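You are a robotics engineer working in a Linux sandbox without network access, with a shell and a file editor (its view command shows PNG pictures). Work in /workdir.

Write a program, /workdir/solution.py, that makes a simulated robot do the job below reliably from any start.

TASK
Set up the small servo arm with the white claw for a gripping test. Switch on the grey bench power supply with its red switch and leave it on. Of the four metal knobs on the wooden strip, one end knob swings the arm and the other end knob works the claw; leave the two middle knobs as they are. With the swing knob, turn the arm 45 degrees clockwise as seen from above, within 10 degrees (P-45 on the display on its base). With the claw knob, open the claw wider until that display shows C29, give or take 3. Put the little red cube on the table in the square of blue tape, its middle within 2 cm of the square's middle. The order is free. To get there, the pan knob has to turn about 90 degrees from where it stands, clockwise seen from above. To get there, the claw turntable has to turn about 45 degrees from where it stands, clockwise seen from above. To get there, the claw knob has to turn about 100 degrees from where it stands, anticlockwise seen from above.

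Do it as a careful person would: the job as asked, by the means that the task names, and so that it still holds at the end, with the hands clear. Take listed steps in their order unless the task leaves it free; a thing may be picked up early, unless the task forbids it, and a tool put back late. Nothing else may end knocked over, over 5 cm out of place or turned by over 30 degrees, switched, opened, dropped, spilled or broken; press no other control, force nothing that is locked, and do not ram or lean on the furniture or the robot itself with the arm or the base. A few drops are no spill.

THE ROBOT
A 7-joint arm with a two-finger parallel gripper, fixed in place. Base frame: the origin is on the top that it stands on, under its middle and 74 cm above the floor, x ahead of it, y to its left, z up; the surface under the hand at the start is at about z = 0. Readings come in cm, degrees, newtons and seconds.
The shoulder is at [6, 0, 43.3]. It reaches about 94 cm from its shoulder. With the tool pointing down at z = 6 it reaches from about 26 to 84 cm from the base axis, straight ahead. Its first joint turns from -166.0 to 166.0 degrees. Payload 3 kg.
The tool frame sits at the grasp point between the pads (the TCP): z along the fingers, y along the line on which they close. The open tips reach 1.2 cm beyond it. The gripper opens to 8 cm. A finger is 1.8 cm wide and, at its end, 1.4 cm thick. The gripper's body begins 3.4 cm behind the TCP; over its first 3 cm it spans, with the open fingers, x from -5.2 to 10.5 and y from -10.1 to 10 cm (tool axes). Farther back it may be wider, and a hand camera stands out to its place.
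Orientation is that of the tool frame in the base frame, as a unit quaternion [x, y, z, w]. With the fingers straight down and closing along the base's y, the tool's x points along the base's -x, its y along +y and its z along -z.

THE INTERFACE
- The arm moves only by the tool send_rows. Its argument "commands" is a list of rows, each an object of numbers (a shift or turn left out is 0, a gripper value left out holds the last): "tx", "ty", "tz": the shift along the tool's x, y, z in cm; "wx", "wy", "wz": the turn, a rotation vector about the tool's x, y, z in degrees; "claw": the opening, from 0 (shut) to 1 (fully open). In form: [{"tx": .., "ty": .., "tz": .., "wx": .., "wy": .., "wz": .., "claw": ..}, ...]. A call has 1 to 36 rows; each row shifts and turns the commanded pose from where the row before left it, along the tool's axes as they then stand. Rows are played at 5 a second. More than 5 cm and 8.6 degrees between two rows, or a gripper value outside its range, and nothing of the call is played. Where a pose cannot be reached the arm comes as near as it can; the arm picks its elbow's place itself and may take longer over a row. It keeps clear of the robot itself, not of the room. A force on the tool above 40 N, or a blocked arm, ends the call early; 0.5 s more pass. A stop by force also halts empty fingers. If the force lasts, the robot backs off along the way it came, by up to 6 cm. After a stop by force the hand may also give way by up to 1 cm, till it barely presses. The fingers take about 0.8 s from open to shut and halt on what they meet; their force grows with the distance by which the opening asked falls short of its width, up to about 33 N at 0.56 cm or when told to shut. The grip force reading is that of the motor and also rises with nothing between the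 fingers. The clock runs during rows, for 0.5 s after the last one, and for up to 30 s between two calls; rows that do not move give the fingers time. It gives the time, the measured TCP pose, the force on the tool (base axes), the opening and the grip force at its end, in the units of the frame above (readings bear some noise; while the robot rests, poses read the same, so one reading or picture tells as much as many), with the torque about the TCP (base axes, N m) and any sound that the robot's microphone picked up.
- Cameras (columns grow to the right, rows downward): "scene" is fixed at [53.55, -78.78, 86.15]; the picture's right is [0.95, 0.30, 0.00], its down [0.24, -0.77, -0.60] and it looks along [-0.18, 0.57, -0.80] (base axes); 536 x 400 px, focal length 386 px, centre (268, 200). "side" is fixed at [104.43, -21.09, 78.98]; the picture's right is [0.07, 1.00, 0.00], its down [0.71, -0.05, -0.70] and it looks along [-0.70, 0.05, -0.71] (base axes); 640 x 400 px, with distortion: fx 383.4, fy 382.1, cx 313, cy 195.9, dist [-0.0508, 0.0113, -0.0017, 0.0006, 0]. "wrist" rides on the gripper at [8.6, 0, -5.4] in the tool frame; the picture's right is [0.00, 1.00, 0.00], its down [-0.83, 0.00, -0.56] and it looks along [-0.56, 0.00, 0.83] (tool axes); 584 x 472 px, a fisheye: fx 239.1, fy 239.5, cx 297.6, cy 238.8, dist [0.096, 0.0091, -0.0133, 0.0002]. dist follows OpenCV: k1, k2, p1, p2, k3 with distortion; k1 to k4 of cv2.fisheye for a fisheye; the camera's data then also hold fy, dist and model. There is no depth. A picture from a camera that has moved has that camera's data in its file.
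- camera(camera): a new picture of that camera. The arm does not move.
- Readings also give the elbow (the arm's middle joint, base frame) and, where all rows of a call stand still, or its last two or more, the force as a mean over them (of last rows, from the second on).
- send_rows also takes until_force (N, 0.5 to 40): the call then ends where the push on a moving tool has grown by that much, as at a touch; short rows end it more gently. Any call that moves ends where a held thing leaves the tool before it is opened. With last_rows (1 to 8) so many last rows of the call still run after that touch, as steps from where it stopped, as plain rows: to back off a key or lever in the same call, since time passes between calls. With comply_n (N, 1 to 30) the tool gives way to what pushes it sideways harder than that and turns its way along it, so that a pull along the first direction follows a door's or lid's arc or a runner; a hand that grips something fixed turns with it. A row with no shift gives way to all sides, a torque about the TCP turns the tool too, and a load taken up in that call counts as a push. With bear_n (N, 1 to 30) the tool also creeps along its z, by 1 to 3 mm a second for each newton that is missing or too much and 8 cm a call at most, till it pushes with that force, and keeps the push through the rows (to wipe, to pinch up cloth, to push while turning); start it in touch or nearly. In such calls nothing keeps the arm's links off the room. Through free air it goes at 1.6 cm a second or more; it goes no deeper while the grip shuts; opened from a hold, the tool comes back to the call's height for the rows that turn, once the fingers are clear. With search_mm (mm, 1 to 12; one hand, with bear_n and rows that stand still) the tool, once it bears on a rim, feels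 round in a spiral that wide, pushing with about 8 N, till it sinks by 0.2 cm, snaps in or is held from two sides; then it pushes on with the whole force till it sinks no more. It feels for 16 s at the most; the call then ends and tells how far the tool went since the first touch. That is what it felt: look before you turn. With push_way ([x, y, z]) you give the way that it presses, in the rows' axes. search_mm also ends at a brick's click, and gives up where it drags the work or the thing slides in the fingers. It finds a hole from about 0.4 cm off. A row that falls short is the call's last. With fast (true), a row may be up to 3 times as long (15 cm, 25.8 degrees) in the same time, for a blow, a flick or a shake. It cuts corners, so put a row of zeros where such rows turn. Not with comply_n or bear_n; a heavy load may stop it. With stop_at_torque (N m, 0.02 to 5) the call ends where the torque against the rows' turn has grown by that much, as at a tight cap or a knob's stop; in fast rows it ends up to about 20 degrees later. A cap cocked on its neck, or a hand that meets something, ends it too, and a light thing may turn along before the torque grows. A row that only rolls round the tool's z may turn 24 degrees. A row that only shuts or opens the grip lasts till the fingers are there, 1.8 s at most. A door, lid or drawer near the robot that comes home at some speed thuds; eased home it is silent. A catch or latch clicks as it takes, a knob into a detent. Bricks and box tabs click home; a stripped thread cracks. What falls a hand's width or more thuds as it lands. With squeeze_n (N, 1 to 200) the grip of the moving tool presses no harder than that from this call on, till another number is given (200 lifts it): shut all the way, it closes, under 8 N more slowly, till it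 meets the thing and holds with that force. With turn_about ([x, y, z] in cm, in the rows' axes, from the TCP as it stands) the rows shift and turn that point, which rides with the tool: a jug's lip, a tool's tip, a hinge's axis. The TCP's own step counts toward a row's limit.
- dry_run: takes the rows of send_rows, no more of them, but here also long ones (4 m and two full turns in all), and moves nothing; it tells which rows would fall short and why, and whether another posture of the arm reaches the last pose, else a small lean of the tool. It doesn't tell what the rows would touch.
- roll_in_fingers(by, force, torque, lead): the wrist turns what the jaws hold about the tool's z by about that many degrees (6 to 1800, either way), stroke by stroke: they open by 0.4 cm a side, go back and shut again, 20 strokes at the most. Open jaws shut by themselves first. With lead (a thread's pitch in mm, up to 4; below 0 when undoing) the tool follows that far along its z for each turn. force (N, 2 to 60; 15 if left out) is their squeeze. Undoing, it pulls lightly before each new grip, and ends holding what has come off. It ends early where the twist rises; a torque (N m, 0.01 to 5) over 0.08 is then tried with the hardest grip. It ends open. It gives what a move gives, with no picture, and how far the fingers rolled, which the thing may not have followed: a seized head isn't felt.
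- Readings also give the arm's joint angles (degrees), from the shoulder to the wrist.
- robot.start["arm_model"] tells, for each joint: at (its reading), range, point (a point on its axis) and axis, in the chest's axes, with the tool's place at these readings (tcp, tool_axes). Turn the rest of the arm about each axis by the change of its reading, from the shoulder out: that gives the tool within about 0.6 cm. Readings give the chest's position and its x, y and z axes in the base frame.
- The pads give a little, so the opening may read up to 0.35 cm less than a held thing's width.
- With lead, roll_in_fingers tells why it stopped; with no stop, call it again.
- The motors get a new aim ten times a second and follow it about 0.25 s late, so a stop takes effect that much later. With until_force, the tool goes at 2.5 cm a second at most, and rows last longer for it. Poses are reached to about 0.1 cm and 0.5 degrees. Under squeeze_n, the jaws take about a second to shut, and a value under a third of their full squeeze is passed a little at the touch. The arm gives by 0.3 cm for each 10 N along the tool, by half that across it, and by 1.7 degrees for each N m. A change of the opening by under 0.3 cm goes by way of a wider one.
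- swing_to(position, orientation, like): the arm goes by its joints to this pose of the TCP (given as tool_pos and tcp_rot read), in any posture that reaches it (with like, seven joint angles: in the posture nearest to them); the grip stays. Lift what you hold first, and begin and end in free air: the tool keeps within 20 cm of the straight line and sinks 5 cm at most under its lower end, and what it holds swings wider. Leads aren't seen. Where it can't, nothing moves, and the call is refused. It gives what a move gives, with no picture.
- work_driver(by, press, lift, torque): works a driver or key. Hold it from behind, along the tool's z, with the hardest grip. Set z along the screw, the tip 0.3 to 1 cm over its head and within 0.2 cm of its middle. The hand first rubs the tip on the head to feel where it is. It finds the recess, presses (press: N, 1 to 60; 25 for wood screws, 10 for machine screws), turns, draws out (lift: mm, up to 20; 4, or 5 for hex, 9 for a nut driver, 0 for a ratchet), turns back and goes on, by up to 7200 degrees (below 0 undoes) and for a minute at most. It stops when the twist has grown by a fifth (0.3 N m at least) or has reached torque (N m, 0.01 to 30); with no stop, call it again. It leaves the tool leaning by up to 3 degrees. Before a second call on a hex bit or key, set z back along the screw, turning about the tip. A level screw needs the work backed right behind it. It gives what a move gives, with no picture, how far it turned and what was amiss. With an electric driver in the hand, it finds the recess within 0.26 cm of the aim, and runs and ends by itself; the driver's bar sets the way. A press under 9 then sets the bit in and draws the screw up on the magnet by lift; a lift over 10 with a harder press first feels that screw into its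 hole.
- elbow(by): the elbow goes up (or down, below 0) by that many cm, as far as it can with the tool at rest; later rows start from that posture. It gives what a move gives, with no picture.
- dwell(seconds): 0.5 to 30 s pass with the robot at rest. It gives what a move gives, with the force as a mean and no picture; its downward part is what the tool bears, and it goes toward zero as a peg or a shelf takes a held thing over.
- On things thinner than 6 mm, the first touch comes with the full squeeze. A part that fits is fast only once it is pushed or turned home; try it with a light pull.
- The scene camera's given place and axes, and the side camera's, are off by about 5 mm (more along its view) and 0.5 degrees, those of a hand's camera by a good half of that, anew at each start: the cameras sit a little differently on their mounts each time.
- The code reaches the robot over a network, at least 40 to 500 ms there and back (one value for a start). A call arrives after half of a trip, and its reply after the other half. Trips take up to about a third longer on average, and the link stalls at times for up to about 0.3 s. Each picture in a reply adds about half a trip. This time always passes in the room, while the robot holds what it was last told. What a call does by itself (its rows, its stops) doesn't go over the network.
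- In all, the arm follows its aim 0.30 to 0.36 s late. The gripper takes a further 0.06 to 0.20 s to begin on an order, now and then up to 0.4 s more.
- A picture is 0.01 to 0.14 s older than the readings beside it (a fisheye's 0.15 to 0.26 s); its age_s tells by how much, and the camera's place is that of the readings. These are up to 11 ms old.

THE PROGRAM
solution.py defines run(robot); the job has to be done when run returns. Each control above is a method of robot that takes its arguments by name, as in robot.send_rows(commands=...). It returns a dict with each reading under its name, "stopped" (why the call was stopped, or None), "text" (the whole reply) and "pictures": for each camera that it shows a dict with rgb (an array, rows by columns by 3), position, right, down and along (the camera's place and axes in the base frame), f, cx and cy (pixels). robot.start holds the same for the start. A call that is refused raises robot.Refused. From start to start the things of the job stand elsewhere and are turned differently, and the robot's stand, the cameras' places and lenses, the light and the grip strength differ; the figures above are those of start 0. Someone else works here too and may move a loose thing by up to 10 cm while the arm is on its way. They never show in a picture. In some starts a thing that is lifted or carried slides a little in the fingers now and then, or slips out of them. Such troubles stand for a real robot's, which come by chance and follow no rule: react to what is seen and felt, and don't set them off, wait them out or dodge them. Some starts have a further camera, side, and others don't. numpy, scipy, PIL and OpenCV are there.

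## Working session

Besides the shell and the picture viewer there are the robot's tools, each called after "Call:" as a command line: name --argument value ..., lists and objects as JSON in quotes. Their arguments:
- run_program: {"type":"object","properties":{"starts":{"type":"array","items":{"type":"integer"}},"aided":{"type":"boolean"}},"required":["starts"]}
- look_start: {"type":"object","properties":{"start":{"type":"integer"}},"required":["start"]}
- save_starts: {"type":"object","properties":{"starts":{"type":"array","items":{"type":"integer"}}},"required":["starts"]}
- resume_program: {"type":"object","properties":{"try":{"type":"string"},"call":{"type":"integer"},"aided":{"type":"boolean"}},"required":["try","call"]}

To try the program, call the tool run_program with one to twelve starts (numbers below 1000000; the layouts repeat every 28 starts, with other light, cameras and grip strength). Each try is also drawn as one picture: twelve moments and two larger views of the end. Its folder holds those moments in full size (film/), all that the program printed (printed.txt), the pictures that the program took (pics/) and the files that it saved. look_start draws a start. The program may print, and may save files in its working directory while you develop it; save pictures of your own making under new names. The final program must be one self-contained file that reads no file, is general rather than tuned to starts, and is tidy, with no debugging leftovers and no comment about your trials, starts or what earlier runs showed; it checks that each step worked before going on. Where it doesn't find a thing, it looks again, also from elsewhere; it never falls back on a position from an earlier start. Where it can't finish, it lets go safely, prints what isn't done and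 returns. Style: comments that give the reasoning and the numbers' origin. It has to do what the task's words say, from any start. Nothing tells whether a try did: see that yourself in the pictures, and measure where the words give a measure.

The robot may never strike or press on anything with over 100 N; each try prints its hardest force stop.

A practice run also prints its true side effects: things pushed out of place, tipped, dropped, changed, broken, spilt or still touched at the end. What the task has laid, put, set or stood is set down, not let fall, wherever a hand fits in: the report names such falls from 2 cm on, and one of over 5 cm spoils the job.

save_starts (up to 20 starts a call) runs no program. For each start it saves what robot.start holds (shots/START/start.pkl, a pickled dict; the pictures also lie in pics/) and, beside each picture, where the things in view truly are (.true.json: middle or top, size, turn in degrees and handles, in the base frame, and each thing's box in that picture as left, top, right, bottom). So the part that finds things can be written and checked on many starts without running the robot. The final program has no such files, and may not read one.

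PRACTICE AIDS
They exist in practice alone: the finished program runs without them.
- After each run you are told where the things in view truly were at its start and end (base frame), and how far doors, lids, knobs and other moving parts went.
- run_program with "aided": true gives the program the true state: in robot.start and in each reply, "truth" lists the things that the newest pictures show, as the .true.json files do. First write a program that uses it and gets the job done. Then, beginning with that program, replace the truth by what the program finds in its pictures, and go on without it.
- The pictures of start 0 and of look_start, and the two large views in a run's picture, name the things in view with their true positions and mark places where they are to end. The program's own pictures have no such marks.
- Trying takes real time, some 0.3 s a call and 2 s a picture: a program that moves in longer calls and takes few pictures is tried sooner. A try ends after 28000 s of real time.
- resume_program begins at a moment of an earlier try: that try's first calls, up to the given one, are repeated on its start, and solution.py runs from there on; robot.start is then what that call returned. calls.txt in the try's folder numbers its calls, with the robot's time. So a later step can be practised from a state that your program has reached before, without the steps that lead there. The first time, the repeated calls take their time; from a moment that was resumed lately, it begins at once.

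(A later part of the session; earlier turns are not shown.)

View /workdir/runs/015_start235/film.png

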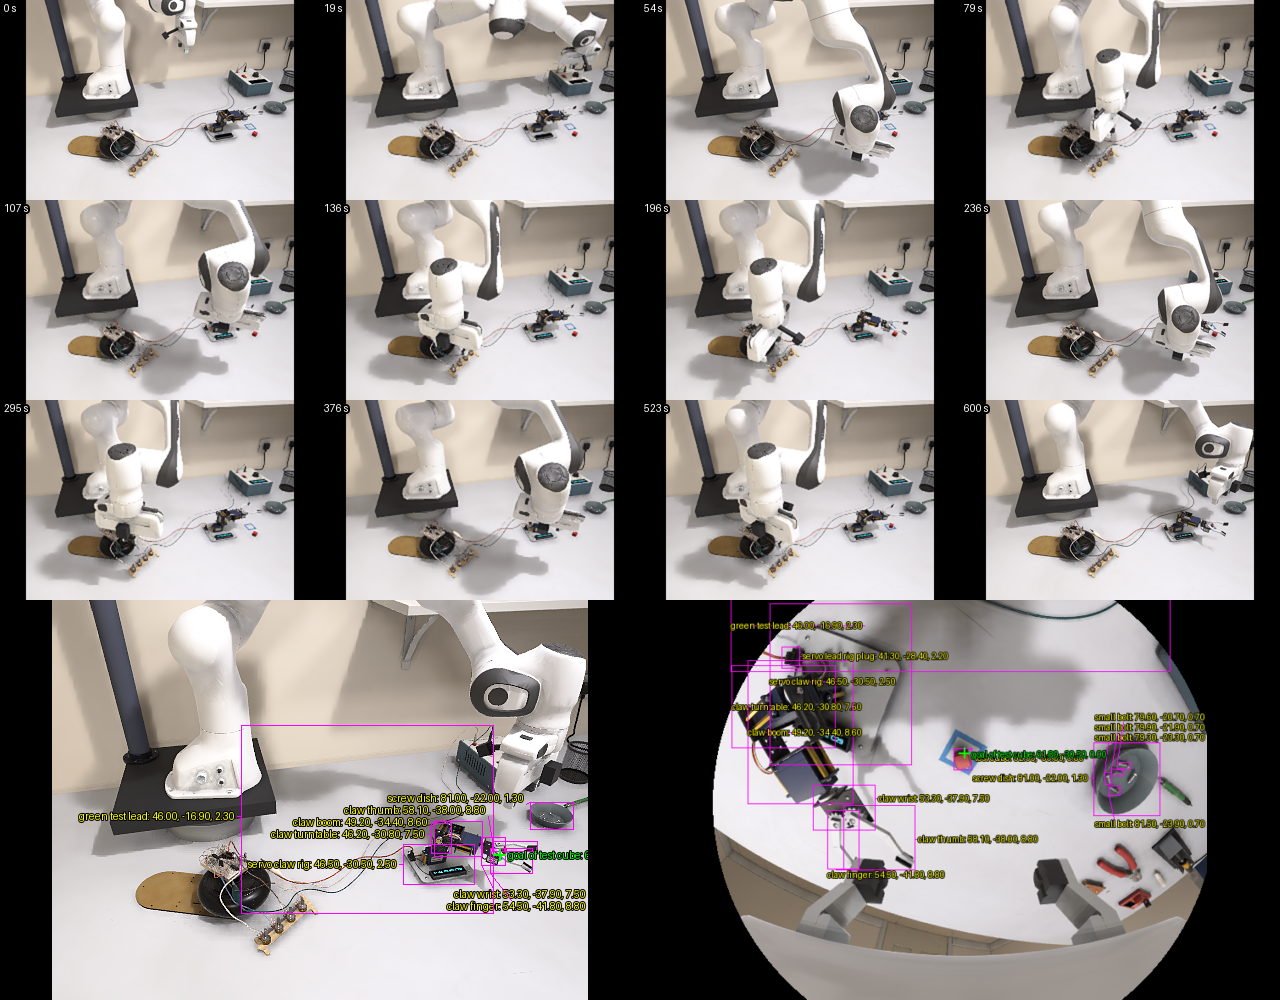

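Call:
run_program --starts '[381,410,439,468,498,527,557,586]'

```text
start 381: the program ran to its end; ended at 435 s after 215 calls; force stops 0; side effects: none; picture: runs/016_start381/film.png
truly, at the start (base frame, cm): power switch middle [71.8, 1.2, 8.1], turned to -12.0 degrees (shut -12.0, open 12.0); pan knob middle [3.1, -42.6, 2.9], turned to 0.0 degrees (shut -150.0, open 150.0); claw turntable middle [41.5, -30.9, 7.5], turned to -0.0 degrees (shut -75.0, open 75.0); claw knob middle [10.6, -36.7, 2.9], turned to 0.0 degrees (shut -150.0, open 150.0); test cube middle [69.2, -36.6, 0.8], turned 52.0 degrees; taped square top [56.8, -30.5, 0.0], turned 0.0 degrees; tilt knob middle [8.1, -38.7, 2.9], turned to -50.0 degrees (shut -150.0, open 150.0); roll knob middle [5.6, -40.6, 2.9], turned to -0.0 degrees (shut -150.0, open 150.0); knob board middle [6.3, -37.8, 2.0], turned 38.0 degrees; crocodile clip middle [6.2, -29.2, 5.3], turned -52.0 degrees; servo lead middle [14.8, -25.7, 2.0]; servo lead rig plug middle [36.3, -28.4, 2.2], turned 0.0 degrees; claw wire middle [0.6, -33.4, 5.8]; claw boom middle [46.2, -31.4, 8.6], turned to -0.0 degrees (shut -25.0, open 50.0); tilt wire middle [2.0, -30.1, 6.1]; crocodile clip middle [-1.2, -35.0, 6.0], turned -52.0 degrees
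truly, at the end (base frame, cm): power switch middle [71.8, 1.2, 8.1], turned to 12.0 degrees (shut -12.0, open 12.0); claw turntable middle [41.2, -30.8, 7.5], turned to -44.3 degrees (shut -75.0, open 75.0); test cube middle [57.1, -30.1, 0.8], turned -30.0 degrees; taped square top [56.8, -30.5, 0.0], turned 0.0 degrees; claw thumb middle [53.1, -38.1, 8.8], turned to 28.9 degrees (shut 0.0, open 35.0); claw wrist middle [48.2, -37.9, 7.5], turned to 0.0 degrees (shut -75.0, open 75.0); claw boom middle [44.2, -34.4, 8.6], turned to -0.0 degrees (shut -25.0, open 50.0); claw finger middle [49.4, -41.9, 8.8], turned to 28.9 degrees (shut 0.0, open 35.0); servo claw rig middle [41.5, -30.5, 2.5], turned 0.0 degrees; small bolt middle [74.3, -23.3, 0.7], turned 160.0 degrees; small bolt middle [74.9, -21.9, 0.7], turned -160.0 degrees; servo lead rig plug middle [36.3, -28.4, 2.2], turned 0.0 degrees; green test lead middle [41.0, -16.9, 2.3]; small bolt middle [74.6, -20.7, 0.7], turned 24.0 degrees; screw dish middle [76.0, -22.0, 1.3], turned 0.0 degrees; small bolt middle [76.5, -23.9, 0.7], turned 8.0 degrees
truly, parts that move: power switch turns from -12 (shut) to 12 (open) degrees: -12 at the start, -12 to 12 on the way, 12 at the end; pan knob turns from -150 (shut) to 150 (open) degrees: 0 at the start, -91 to 2 on the way, -91 at the end; claw turntable turns from -75 (shut) to 75 (open) degrees: -0 at the start, -44.3 to -0 on the way, -44.3 at the end; claw knob turns from -150 (shut) to 150 (open) degrees: 0 at the start, -1.1 to 105.4 on the way, 105.3 at the end; tilt knob turns from -150 (shut) to 150 (open) degrees: -50 at the start, -50 to -50 on the way, -50 at the end; roll knob turns from -150 (shut) to 150 (open) degrees: -0 at the start, -0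 to -0 on the way, -0 at the end; claw boom turns from -25 (shut) to 50 (open) degrees: -0 at the start, -0 to -0 on the way, -0 at the end; claw wrist turns from -75 (shut) to 75 (open) degrees: 0 at the start, 0 to 0 on the way, 0 at the end
Done: the supply is on, the display shows P-44 and C29, and the cube is in the square.

start 410: the program ran to its end; ended at 302 s after 169 calls; force stops 0; side effects: none; picture: runs/016_start410/film.png
truly, at the start (base frame, cm): power switch middle [76.8, 1.2, 8.1], turned to -12.0 degrees (shut -12.0, open 12.0); pan knob middle [8.1, -42.6, 2.9], turned to 0.0 degrees (shut -150.0, open 150.0); claw turntable middle [46.5, -30.9, 7.5], turned to -0.0 degrees (shut -75.0, open 75.0); claw knob middle [15.6, -36.7, 2.9], turned to 0.0 degrees (shut -150.0, open 150.0); test cube middle [69.0, -42.4, 0.8], turned -126.0 degrees; taped square top [61.8, -30.5, 0.0], turned 0.0 degrees; claw boom middle [51.2, -31.4, 8.6], turned to -0.0 degrees (shut -25.0, open 50.0); servo lead middle [19.8, -25.7, 2.0]; servo claw rig middle [46.5, -30.5, 2.5], turned 0.0 degrees; green test lead middle [46.0, -16.9, 2.3]; claw wrist middle [56.5, -31.1, 7.5], turned to 0.0 degrees (shut -75.0, open 75.0); crocodile clip middle [11.2, -29.2, 5.3], turned -52.0 degrees; claw thumb middle [60.4, -28.5, 8.8], turned to 17.5 degrees (shut 0.0, open 35.0); claw finger middle [60.4, -32.5, 8.8], turned to 17.5 degrees (shut 0.0, open 35.0); white test lead middle [48.9, -12.1, 2.2]; tilt knob middle [13.1, -38.7, 2.9], turned to -50.0 degrees (shut -150.0, open 150.0)
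truly, at the end (base frame, cm): power switch middle [76.8, 1.2, 8.1], turned to 12.0 degrees (shut -12.0, open 12.0); claw turntable middle [46.2, -30.8, 7.5], turned to -44.4 degrees (shut -75.0, open 75.0); test cube middle [61.9, -30.4, 0.8], turned -31.0 degrees; taped square top [61.8, -30.5, 0.0], turned 0.0 degrees; claw thumb middle [58.0, -38.2, 8.8], turned to 28.9 degrees (shut 0.0, open 35.0); claw wrist middle [53.2, -37.9, 7.5], turned to 0.0 degrees (shut -75.0, open 75.0); claw boom middle [49.2, -34.4, 8.6], turned to -0.0 degrees (shut -25.0, open 50.0); claw finger middle [54.4, -41.9, 8.8], turned to 28.9 degrees (shut 0.0, open 35.0); servo claw rig middle [46.5, -30.5, 2.5], turned 0.0 degrees; small bolt middle [79.3, -23.3, 0.7], turned 160.0 degrees; servo lead rig plug middle [41.3, -28.4, 2.2], turned 0.0 degrees; green test lead middle [46.0, -16.9, 2.3]; small bolt middle [79.9, -21.9, 0.7], turned -160.0 degrees; small bolt middle [79.6, -20.7, 0.7], turned 24.0 degrees; screw dish middle [81.0, -22.0, 1.3], turned 0.0 degrees; small bolt middle [81.5, -23.9, 0.7], turned 8.0 degrees
truly, parts that move: power switch turns from -12 (shut) to 12 (open) degrees: -12 at the start, -12 to 12 on the way, 12 at the end; pan knob turns from -150 (shut) to 150 (open) degrees: 0 at the start, -88.2 to 0 on the way, -88.1 at the end; claw turntable turns from -75 (shut) to 75 (open) degrees: -0 at the start, -44.4 to -0 on the way, -44.4 at the end; claw knob turns from -150 (shut) to 150 (open) degrees: 0 at the start, 0 to 96.2 on the way, 96.2 at the end; claw boom turns from -25 (shut) to 50 (open) degrees: -0 at the start, -0 to -0 on the way, -0 at the end; claw wrist turns from -75 (shut) to 75 (open) degrees: 0 at the start, 0 to 0 on the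 way, 0 at the end; claw thumb turns from 0 (shut) to 35 (open) degrees: 17.5 at the start, 17.5 to 28.9 on the way, 28.9 at the end; claw finger turns from 0 (shut) to 35 (open) degrees: 17.5 at the start, 17.5 to 28.9 on the way, 28.9 at the end
Done: the supply is on, the display shows P-44 and C29, and the cube is in the square.

start 439: the program ran to its end; ended at 268 s after 152 calls; force stops 0; side effects: none; picture: runs/016_start439/film.png
truly, at the start (base frame, cm): power switch middle [76.8, 1.2, 8.1], turned to -12.0 degrees (shut -12.0, open 12.0); pan knob middle [8.1, -42.6, 2.9], turned to 0.0 degrees (shut -150.0, open 150.0); claw turntable middle [46.5, -30.9, 7.5], turned to -0.0 degrees (shut -75.0, open 75.0); claw knob middle [15.6, -36.7, 2.9], turned to 0.0 degrees (shut -150.0, open 150.0); test cube middle [70.6, -23.8, 0.8], turned -122.0 degrees; taped square top [61.8, -30.5, 0.0], turned 0.0 degrees; crocodile clip middle [3.8, -35.0, 6.0], turned -52.0 degrees; claw wire middle [5.6, -33.4, 5.8]; capacitor middle [6.4, -27.6, 7.4], turned -52.0 degrees; pan wire middle [3.5, -34.5, 5.4]; roll wire middle [3.4, -34.7, 5.3]; tilt wire middle [7.0, -30.1, 6.1]; roll knob middle [10.6, -40.6, 2.9], turned to -0.0 degrees (shut -150.0, open 150.0); timer chip middle [4.1, -28.7, 6.4], turned -52.0 degrees; crocodile clip middle [11.2, -29.2, 5.3], turned -52.0 degrees; tilt knob middle [13.1, -38.7, 2.9], turned to -50.0 degrees (shut -150.0, open 150.0)
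truly, at the end (base frame, cm): power switch middle [76.8, 1.2, 8.1], turned to 12.0 degrees (shut -12.0, open 12.0); pan knob middle [8.2, -42.6, 2.9], turned to -84.7 degrees (shut -150.0, open 150.0); claw turntable middle [46.3, -30.8, 7.5], turned to -41.6 degrees (shut -75.0, open 75.0); claw knob middle [15.6, -36.7, 2.9], turned to 95.8 degrees (shut -150.0, open 150.0); test cube middle [61.9, -30.5, 0.8], turned 150.0 degrees; taped square top [61.8, -30.5, 0.0], turned 0.0 degrees; claw thumb middle [58.4, -37.6, 8.8], turned to 28.9 degrees (shut 0.0, open 35.0); claw wrist middle [53.6, -37.6, 7.5], turned to 0.0 degrees (shut -75.0, open 75.0); claw finger middle [55.0, -41.5, 8.8], turned to 28.9 degrees (shut 0.0, open 35.0); claw boom middle [49.4, -34.3, 8.6], turned to -0.0 degrees (shut -25.0, open 50.0); servo claw rig middle [46.5, -30.5, 2.5], turned 0.0 degrees; small bolt middle [79.3, -23.3, 0.7], turned 160.0 degrees; servo lead rig plug middle [41.3, -28.4, 2.2], turned 0.0 degrees; green test lead middle [46.0, -16.9, 2.3]; small bolt middle [79.9, -21.9, 0.7], turned -160.0 degrees; small bolt middle [79.6, -20.7, 0.7], turned 24.0 degrees
truly, parts that move: power switch turns from -12 (shut) to 12 (open) degrees: -12 at the start, -12 to 12 on the way, 12 at the end; pan knob turns from -150 (shut) to 150 (open) degrees: 0 at the start, -84.7 to 2.8 on the way, -84.7 at the end; claw turntable turns from -75 (shut) to 75 (open) degrees: -0 at the start, -41.6 to -0 on the way, -41.6 at the end; claw knob turns from -150 (shut) to 150 (open) degrees: 0 at the start, 0 to 95.8 on the way, 95.8 at the end; roll knob turns from -150 (shut) to 150 (open) degrees: -0 at the start, -0 to -0 on the way, -0 at the end; tilt knob turns from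 -150 (shut) to 150 (open) degrees: -50 at the start, -50 to -50 on the way, -50 at the end; claw boom turns from -25 (shut) to 50 (open) degrees: -0 at the start, -0 to -0 on the way, -0 at the end; claw wrist turns from -75 (shut) to 75 (open) degrees: 0 at the start, 0 to 0 on the way, 0 at the end
Done: the supply is on, the display shows P-42 and C29, and the cube is in the square.

start 468: the program ran to its end; ended at 354 s after 176 calls; force stops 0; side effects: none; picture: runs/016_start468/film.png
truly, at the start (base frame, cm): power switch middle [76.8, 1.2, 8.1], turned to -12.0 degrees (shut -12.0, open 12.0); pan knob middle [8.1, -42.6, 2.9], turned to 0.0 degrees (shut -150.0, open 150.0); claw turntable middle [46.5, -30.9, 7.5], turned to -0.0 degrees (shut -75.0, open 75.0); test cube middle [57.2, -22.1, 0.8], turned 169.0 degrees; taped square top [61.8, -30.5, 0.0], turned 0.0 degrees; crocodile clip middle [11.2, -29.2, 5.3], turned -52.0 degrees; tilt knob middle [13.1, -38.7, 2.9], turned to -50.0 degrees (shut -150.0, open 150.0); servo lead middle [19.8, -25.7, 2.0]; capacitor middle [6.4, -27.6, 7.4], turned -52.0 degrees; tilt wire middle [7.0, -30.1, 6.1]; roll knob middle [10.6, -40.6, 2.9], turned to -0.0 degrees (shut -150.0, open 150.0); claw wire middle [5.6, -33.4, 5.8]; knob board middle [11.3, -37.8, 2.0], turned 38.0 degrees; crocodile clip middle [3.8, -35.0, 6.0], turned -52.0 degrees; timer chip middle [4.1, -28.7, 6.4], turned -52.0 degrees; pan wire middle [3.5, -34.5, 5.4]
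truly, at the end (base frame, cm): power switch middle [76.8, 1.2, 8.1], turned to 12.0 degrees (shut -12.0, open 12.0); pan knob middle [8.1, -42.7, 2.9], turned to -91.5 degrees (shut -150.0, open 150.0); claw turntable middle [46.2, -30.7, 7.5], turned to -46.3 degrees (shut -75.0, open 75.0); claw knob middle [15.5, -36.8, 2.9], turned to 97.3 degrees (shut -150.0, open 150.0); test cube middle [62.0, -30.5, 0.8], turned 149.0 degrees; taped square top [61.8, -30.5, 0.0], turned 0.0 degrees; claw thumb middle [57.8, -38.5, 8.8], turned to 28.9 degrees (shut 0.0, open 35.0); claw wrist middle [53.0, -38.2, 7.5], turned to 0.0 degrees (shut -75.0, open 75.0); claw boom middle [49.0, -34.5, 8.6], turned to -0.0 degrees (shut -25.0, open 50.0); claw finger middle [54.0, -42.1, 8.8], turned to 28.9 degrees (shut 0.0, open 35.0); servo claw rig middle [46.5, -30.5, 2.5], turned 0.0 degrees; small bolt middle [79.3, -23.3, 0.7], turned 160.0 degrees; servo lead rig plug middle [41.3, -28.4, 2.2], turned 0.0 degrees; green test lead middle [46.0, -16.9, 2.3]; small bolt middle [79.9, -21.9, 0.7], turned -160.0 degrees; small bolt middle [79.6, -20.7, 0.7], turned 24.0 degrees
truly, parts that move: power switch turns from -12 (shut) to 12 (open) degrees: -12 at the start, -12 to 12 on the way, 12 at the end; pan knob turns from -150 (shut) to 150 (open) degrees: 0 at the start, -91.6 to 0.4 on the way, -91.5 at the end; claw turntable turns from -75 (shut) to 75 (open) degrees: -0 at the start, -46.3 to -0 on the way, -46.3 at the end; tilt knob turns from -150 (shut) to 150 (open) degrees: -50 at the start, -50 to -50 on the way, -50 at the end; roll knob turns from -150 (shut) to 150 (open) degrees: -0 at the start, -0 to -0 on the way, -0 at the end; claw boom turns from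 -25 (shut) to 50 (open) degrees: -0 at the start, -0 to -0 on the way, -0 at the end; claw wrist turns from -75 (shut) to 75 (open) degrees: 0 at the start, 0 to 0 on the way, 0 at the end; claw thumb turns from 0 (shut) to 35 (open) degrees: 17.5 at the start, 17.5 to 28.9 on the way, 28.9 at the end
Done: the supply is on, the display shows P-46 and C29, and the cube is in the square.

start 498: the program ran to its end; ended at 363 s after 195 calls; force stops 0; side effects: none; picture: runs/016_start498/film.png
truly, at the start (base frame, cm): power switch middle [76.8, 1.2, 8.1], turned to -12.0 degrees (shut -12.0, open 12.0); pan knob middle [8.1, -42.6, 2.9], turned to 0.0 degrees (shut -150.0, open 150.0); claw turntable middle [46.5, -30.9, 7.5], turned to -0.0 degrees (shut -75.0, open 75.0); claw knob middle [15.6, -36.7, 2.9], turned to 0.0 degrees (shut -150.0, open 150.0); test cube middle [61.9, -15.4, 0.8], turned -42.0 degrees; taped square top [61.8, -30.5, 0.0], turned 0.0 degrees; tilt knob middle [13.1, -38.7, 2.9], turned to -50.0 degrees (shut -150.0, open 150.0); roll knob middle [10.6, -40.6, 2.9], turned to -0.0 degrees (shut -150.0, open 150.0); claw wire middle [5.6, -33.4, 5.8]; crocodile clip middle [3.8, -35.0, 6.0], turned -52.0 degrees; knob board middle [11.3, -37.8, 2.0], turned 38.0 degrees; crocodile clip middle [11.2, -29.2, 5.3], turned -52.0 degrees; tilt wire middle [7.0, -30.1, 6.1]; pan wire middle [3.5, -34.5, 5.4]; roll wire middle [3.4, -34.7, 5.3]; capacitor middle [6.4, -27.6, 7.4], turned -52.0 degrees
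truly, at the end (base frame, cm): power switch middle [76.8, 1.2, 8.1], turned to 12.0 degrees (shut -12.0, open 12.0); claw turntable middle [46.2, -30.7, 7.5], turned to -46.5 degrees (shut -75.0, open 75.0); test cube middle [61.9, -30.6, 0.8], turned 15.0 degrees; taped square top [61.8, -30.5, 0.0], turned 0.0 degrees; claw thumb middle [57.8, -38.6, 8.8], turned to 29.0 degrees (shut 0.0, open 35.0); claw wrist middle [52.9, -38.2, 7.5], turned to 0.0 degrees (shut -75.0, open 75.0); claw boom middle [49.0, -34.5, 8.6], turned to -0.0 degrees (shut -25.0, open 50.0); claw finger middle [54.0, -42.2, 8.8], turned to 29.0 degrees (shut 0.0, open 35.0); servo claw rig middle [46.5, -30.5, 2.5], turned 0.0 degrees; small bolt middle [79.3, -23.3, 0.7], turned 160.0 degrees; small bolt middle [79.9, -21.9, 0.7], turned -160.0 degrees; servo lead rig plug middle [41.3, -28.4, 2.2], turned 0.0 degrees; green test lead middle [46.0, -16.9, 2.3]; small bolt middle [79.6, -20.7, 0.7], turned 24.0 degrees; screw dish middle [81.0, -22.0, 1.3], turned 0.0 degrees; small bolt middle [81.5, -23.9, 0.7], turned 8.0 degrees
truly, parts that move: power switch turns from -12 (shut) to 12 (open) degrees: -12 at the start, -12 to 12 on the way, 12 at the end; pan knob turns from -150 (shut) to 150 (open) degrees: 0 at the start, -92 to 0.6 on the way, -92 at the end; claw turntable turns from -75 (shut) to 75 (open) degrees: -0 at the start, -46.5 to -0 on the way, -46.5 at the end; claw knob turns from -150 (shut) to 150 (open) degrees: 0 at the start, 0 to 98.1 on the way, 98 at the end; tilt knob turns from -150 (shut) to 150 (open) degrees: -50 at the start, -50 to -50 on the way, -50 at the end; roll knob turns from -150 (shut) to 150 (open) degrees: -0 at the start, -0 to -0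 on the way, -0 at the end; claw boom turns from -25 (shut) to 50 (open) degrees: -0 at the start, -0 to -0 on the way, -0 at the end; claw wrist turns from -75 (shut) to 75 (open) degrees: 0 at the start, 0 to 0 on the way, 0 at the end
Done: the supply is on, the display shows P-47 and C29, and the cube is in the square.

start 527: the program ran to its end; ended at 272 s after 150 calls; force stops 0; side effects: none; picture: runs/016_start527/film.png
truly, at the start (base frame, cm): power switch middle [71.8, 1.2, 8.1], turned to -12.0 degrees (shut -12.0, open 12.0); pan knob middle [3.1, -42.6, 2.9], turned to 0.0 degrees (shut -150.0, open 150.0); claw turntable middle [41.5, -30.9, 7.5], turned to -0.0 degrees (shut -75.0, open 75.0); claw knob middle [10.6, -36.7, 2.9], turned to 0.0 degrees (shut -150.0, open 150.0); test cube middle [75.9, -36.5, 0.8], turned -51.0 degrees; taped square top [56.8, -30.5, 0.0], turned 0.0 degrees; claw boom middle [46.2, -31.4, 8.6], turned to -0.0 degrees (shut -25.0, open 50.0); claw wrist middle [51.5, -31.1, 7.5], turned to 0.0 degrees (shut -75.0, open 75.0); servo claw rig middle [41.5, -30.5, 2.5], turned 0.0 degrees; claw thumb middle [55.4, -28.5, 8.8], turned to 17.5 degrees (shut 0.0, open 35.0); claw finger middle [55.4, -32.5, 8.8], turned to 17.5 degrees (shut 0.0, open 35.0); green test lead middle [41.0, -16.9, 2.3]; white test lead middle [43.9, -12.1, 2.2]; servo lead middle [14.8, -25.7, 2.0]; crocodile clip middle [6.2, -29.2, 5.3], turned -52.0 degrees; tilt knob middle [8.1, -38.7, 2.9], turned to -50.0 degrees (shut -150.0, open 150.0)
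truly, at the end (base frame, cm): power switch middle [71.8, 1.2, 8.1], turned to 12.0 degrees (shut -12.0, open 12.0); pan knob middle [3.3, -42.6, 2.9], turned to -85.4 degrees (shut -150.0, open 150.0); claw turntable middle [41.3, -30.8, 7.5], turned to -41.6 degrees (shut -75.0, open 75.0); test cube middle [57.0, -30.4, 0.8], turned -120.0 degrees; taped square top [56.8, -30.5, 0.0], turned 0.0 degrees; claw thumb middle [53.4, -37.6, 8.8], turned to 28.7 degrees (shut 0.0, open 35.0); claw wrist middle [48.6, -37.6, 7.5], turned to 0.0 degrees (shut -75.0, open 75.0); claw finger middle [50.0, -41.5, 8.8], turned to 28.7 degrees (shut 0.0, open 35.0); claw boom middle [44.4, -34.3, 8.6], turned to -0.0 degrees (shut -25.0, open 50.0); servo claw rig middle [41.5, -30.5, 2.5], turned 0.0 degrees; small bolt middle [74.3, -23.3, 0.7], turned 160.0 degrees; servo lead rig plug middle [36.3, -28.4, 2.2], turned 0.0 degrees; green test lead middle [41.0, -16.9, 2.3]; small bolt middle [74.9, -21.9, 0.7], turned -160.0 degrees; small bolt middle [74.6, -20.7, 0.7], turned 24.0 degrees; screw dish middle [76.0, -22.0, 1.3], turned 0.0 degrees
truly, parts that move: power switch turns from -12 (shut) to 12 (open) degrees: -12 at the start, -12 to 12 on the way, 12 at the end; pan knob turns from -150 (shut) to 150 (open) degrees: 0 at the start, -85.4 to 0.3 on the way, -85.4 at the end; claw turntable turns from -75 (shut) to 75 (open) degrees: -0 at the start, -41.6 to -0 on the way, -41.6 at the end; claw knob turns from -150 (shut) to 150 (open) degrees: 0 at the start, -0.2 to 92.1 on the way, 92.1 at the end; claw boom turns from -25 (shut) to 50 (open) degrees: -0 at the start, -0 to -0 on the way, -0 at the end; claw wrist turns from -75 (shut) to 75 (open) degrees: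 0 at the start, 0 to 0 on the way, 0 at the end; claw thumb turns from 0 (shut) to 35 (open) degrees: 17.5 at the start, 17.5 to 28.7 on the way, 28.7 at the end; claw finger turns from 0 (shut) to 35 (open) degrees: 17.5 at the start, 17.5 to 28.7 on the way, 28.7 at the end
Done: the supply is on, the display shows P-42 and C29, and the cube is in the square.

start 557: the program ran to its end; ended at 286 s after 166 calls; force stops 0; side effects: none; picture: runs/016_start557/film.png
truly, at the start (base frame, cm): power switch middle [76.8, 1.2, 8.1], turned to -12.0 degrees (shut -12.0, open 12.0); claw turntable middle [46.5, -30.9, 7.5], turned to -0.0 degrees (shut -75.0, open 75.0); test cube middle [73.3, -19.3, 0.8], turned -144.0 degrees; taped square top [61.8, -30.5, 0.0], turned 0.0 degrees; white test lead middle [48.9, -12.1, 2.2]; green test lead middle [46.0, -16.9, 2.3]; claw boom middle [51.2, -31.4, 8.6], turned to -0.0 degrees (shut -25.0, open 50.0); claw thumb middle [60.4, -28.5, 8.8], turned to 17.5 degrees (shut 0.0, open 35.0); claw wrist middle [56.5, -31.1, 7.5], turned to 0.0 degrees (shut -75.0, open 75.0); servo lead rig plug middle [41.3, -28.4, 2.2], turned 0.0 degrees; claw finger middle [60.4, -32.5, 8.8], turned to 17.5 degrees (shut 0.0, open 35.0); servo claw rig middle [46.5, -30.5, 2.5], turned 0.0 degrees; banana plug middle [76.0, 7.0, 9.1], turned 0.0 degrees; flux remover bottle middle [57.4, 12.8, 58.2], turned 10.0 degrees; servo lead middle [19.8, -25.7, 2.0]; banana plug middle [80.8, 7.0, 9.1], turned 0.0 degrees
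truly, at the end (base frame, cm): power switch middle [76.8, 1.2, 8.1], turned to 12.0 degrees (shut -12.0, open 12.0); claw turntable middle [46.3, -30.8, 7.5], turned to -41.8 degrees (shut -75.0, open 75.0); test cube middle [61.9, -30.4, 0.8], turned 58.0 degrees; taped square top [61.8, -30.5, 0.0], turned 0.0 degrees; claw thumb middle [58.4, -37.6, 8.8], turned to 29.0 degrees (shut 0.0, open 35.0); claw wrist middle [53.5, -37.6, 7.5], turned to 0.0 degrees (shut -75.0, open 75.0); claw finger middle [54.9, -41.5, 8.8], turned to 29.0 degrees (shut 0.0, open 35.0); claw boom middle [49.4, -34.3, 8.6], turned to -0.0 degrees (shut -25.0, open 50.0); servo claw rig middle [46.5, -30.5, 2.5], turned 0.0 degrees; small bolt middle [79.3, -23.3, 0.7], turned 160.0 degrees; servo lead rig plug middle [41.3, -28.4, 2.2], turned 0.0 degrees; green test lead middle [46.0, -16.9, 2.3]; small bolt middle [79.9, -21.9, 0.7], turned -160.0 degrees; small bolt middle [79.7, -20.7, 0.7], turned 24.0 degrees; screw dish middle [81.0, -22.0, 1.3], turned 0.0 degrees; small bolt middle [81.5, -23.9, 0.7], turned 8.0 degrees
truly, parts that move: power switch turns from -12 (shut) to 12 (open) degrees: -12 at the start, -12 to 12 on the way, 12 at the end; claw turntable turns from -75 (shut) to 75 (open) degrees: -0 at the start, -41.8 to -0 on the way, -41.8 at the end; claw boom turns from -25 (shut) to 50 (open) degrees: -0 at the start, -0 to -0 on the way, -0 at the end; claw thumb turns from 0 (shut) to 35 (open) degrees: 17.5 at the start, 17.5 to 29 on the way, 29 at the end; claw wrist turns from -75 (shut) to 75 (open) degrees: 0 at the start, 0 to 0 on the way, 0 at the end; claw finger turns from 0 (shut) to 35 (open) degrees: 17.5 at the start, 17.5 to 29 on the way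, 29 at the end; voltage dial turns from 0 (shut) to 270 (open) degrees: 112.5 at the start, 112.5 to 112.5 on the way, 112.5 at the end; claw knob turns from -150 (shut) to 150 (open) degrees: 0 at the start, 0 to 95.7 on the way, 95.7 at the end
Done: the supply is on, the display shows P-42 and C29, and the cube is in the square.

start 586: the program ran to its end; ended at 327 s after 188 calls; force stops 0; side effects: none; picture: runs/016_start586/film.png
truly, at the start (base frame, cm): power switch middle [71.8, 1.2, 8.1], turned to -12.0 degrees (shut -12.0, open 12.0); pan knob middle [3.1, -42.6, 2.9], turned to 0.0 degrees (shut -150.0, open 150.0); claw turntable middle [41.5, -30.9, 7.5], turned to -0.0 degrees (shut -75.0, open 75.0); claw knob middle [10.6, -36.7, 2.9], turned to 0.0 degrees (shut -150.0, open 150.0); test cube middle [71.6, -29.6, 0.8], turned 173.0 degrees; taped square top [56.8, -30.5, 0.0], turned 0.0 degrees; tilt knob middle [8.1, -38.7, 2.9], turned to -50.0 degrees (shut -150.0, open 150.0); roll knob middle [5.6, -40.6, 2.9], turned to -0.0 degrees (shut -150.0, open 150.0); knob board middle [6.3, -37.8, 2.0], turned 38.0 degrees; crocodile clip middle [-1.2, -35.0, 6.0], turned -52.0 degrees; claw wire middle [0.6, -33.4, 5.8]; crocodile clip middle [6.2, -29.2, 5.3], turned -52.0 degrees; roll wire middle [-1.6, -34.7, 5.3]; pan wire middle [-1.5, -34.5, 5.4]; tilt wire middle [2.0, -30.1, 6.1]; capacitor middle [1.4, -27.6, 7.4], turned -52.0 degrees
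truly, at the end (base frame, cm): power switch middle [71.8, 1.2, 8.1], turned to 12.0 degrees (shut -12.0, open 12.0); pan knob middle [3.3, -42.6, 2.9], turned to -84.0 degrees (shut -150.0, open 150.0); claw turntable middle [41.3, -30.8, 7.5], turned to -41.7 degrees (shut -75.0, open 75.0); claw knob middle [10.7, -36.6, 2.9], turned to 105.6 degrees (shut -150.0, open 150.0); test cube middle [57.0, -30.1, 0.8], turned 151.0 degrees; taped square top [56.8, -30.5, 0.0], turned 0.0 degrees; claw thumb middle [53.4, -37.6, 8.8], turned to 28.9 degrees (shut 0.0, open 35.0); claw wrist middle [48.6, -37.6, 7.5], turned to 0.0 degrees (shut -75.0, open 75.0); claw finger middle [49.9, -41.5, 8.8], turned to 28.9 degrees (shut 0.0, open 35.0); claw boom middle [44.4, -34.3, 8.6], turned to -0.0 degrees (shut -25.0, open 50.0); servo claw rig middle [41.5, -30.5, 2.5], turned 0.0 degrees; small bolt middle [74.3, -23.3, 0.7], turned 160.0 degrees; small bolt middle [74.9, -21.9, 0.7], turned -160.0 degrees; servo lead rig plug middle [36.3, -28.4, 2.2], turned 0.0 degrees; green test lead middle [41.0, -16.9, 2.3]; small bolt middle [74.6, -20.7, 0.7], turned 24.0 degrees
truly, parts that move: power switch turns from -12 (shut) to 12 (open) degrees: -12 at the start, -12 to 12 on the way, 12 at the end; pan knob turns from -150 (shut) to 150 (open) degrees: 0 at the start, -84 to 1.5 on the way, -84 at the end; claw turntable turns from -75 (shut) to 75 (open) degrees: -0 at the start, -41.7 to -0 on the way, -41.7 at the end; claw knob turns from -150 (shut) to 150 (open) degrees: 0 at the start, -0.1 to 105.6 on the way, 105.6 at the end; tilt knob turns from -150 (shut) to 150 (open) degrees: -50 at the start, -50 to -50 on the way, -50 at the end; roll knob turns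 from -150 (shut) to 150 (open) degrees: -0 at the start, -0 to -0 on the way, -0 at the end; claw boom turns from -25 (shut) to 50 (open) degrees: -0 at the start, -0 to -0 on the way, -0 at the end; claw wrist turns from -75 (shut) to 75 (open) degrees: 0 at the start, 0 to 0 on the way, 0 at the end
Done: the supply is on, the display shows P-42 and C29, and the cube is in the square.
```

```bash
cd /workdir; md5sum solution.py runs/016_start586/solution.py
```

```text
6fc1a0a40d1a52098682945343f53843  solution.py
6fc1a0a40d1a52098682945343f53843  runs/016_start586/solution.py
```

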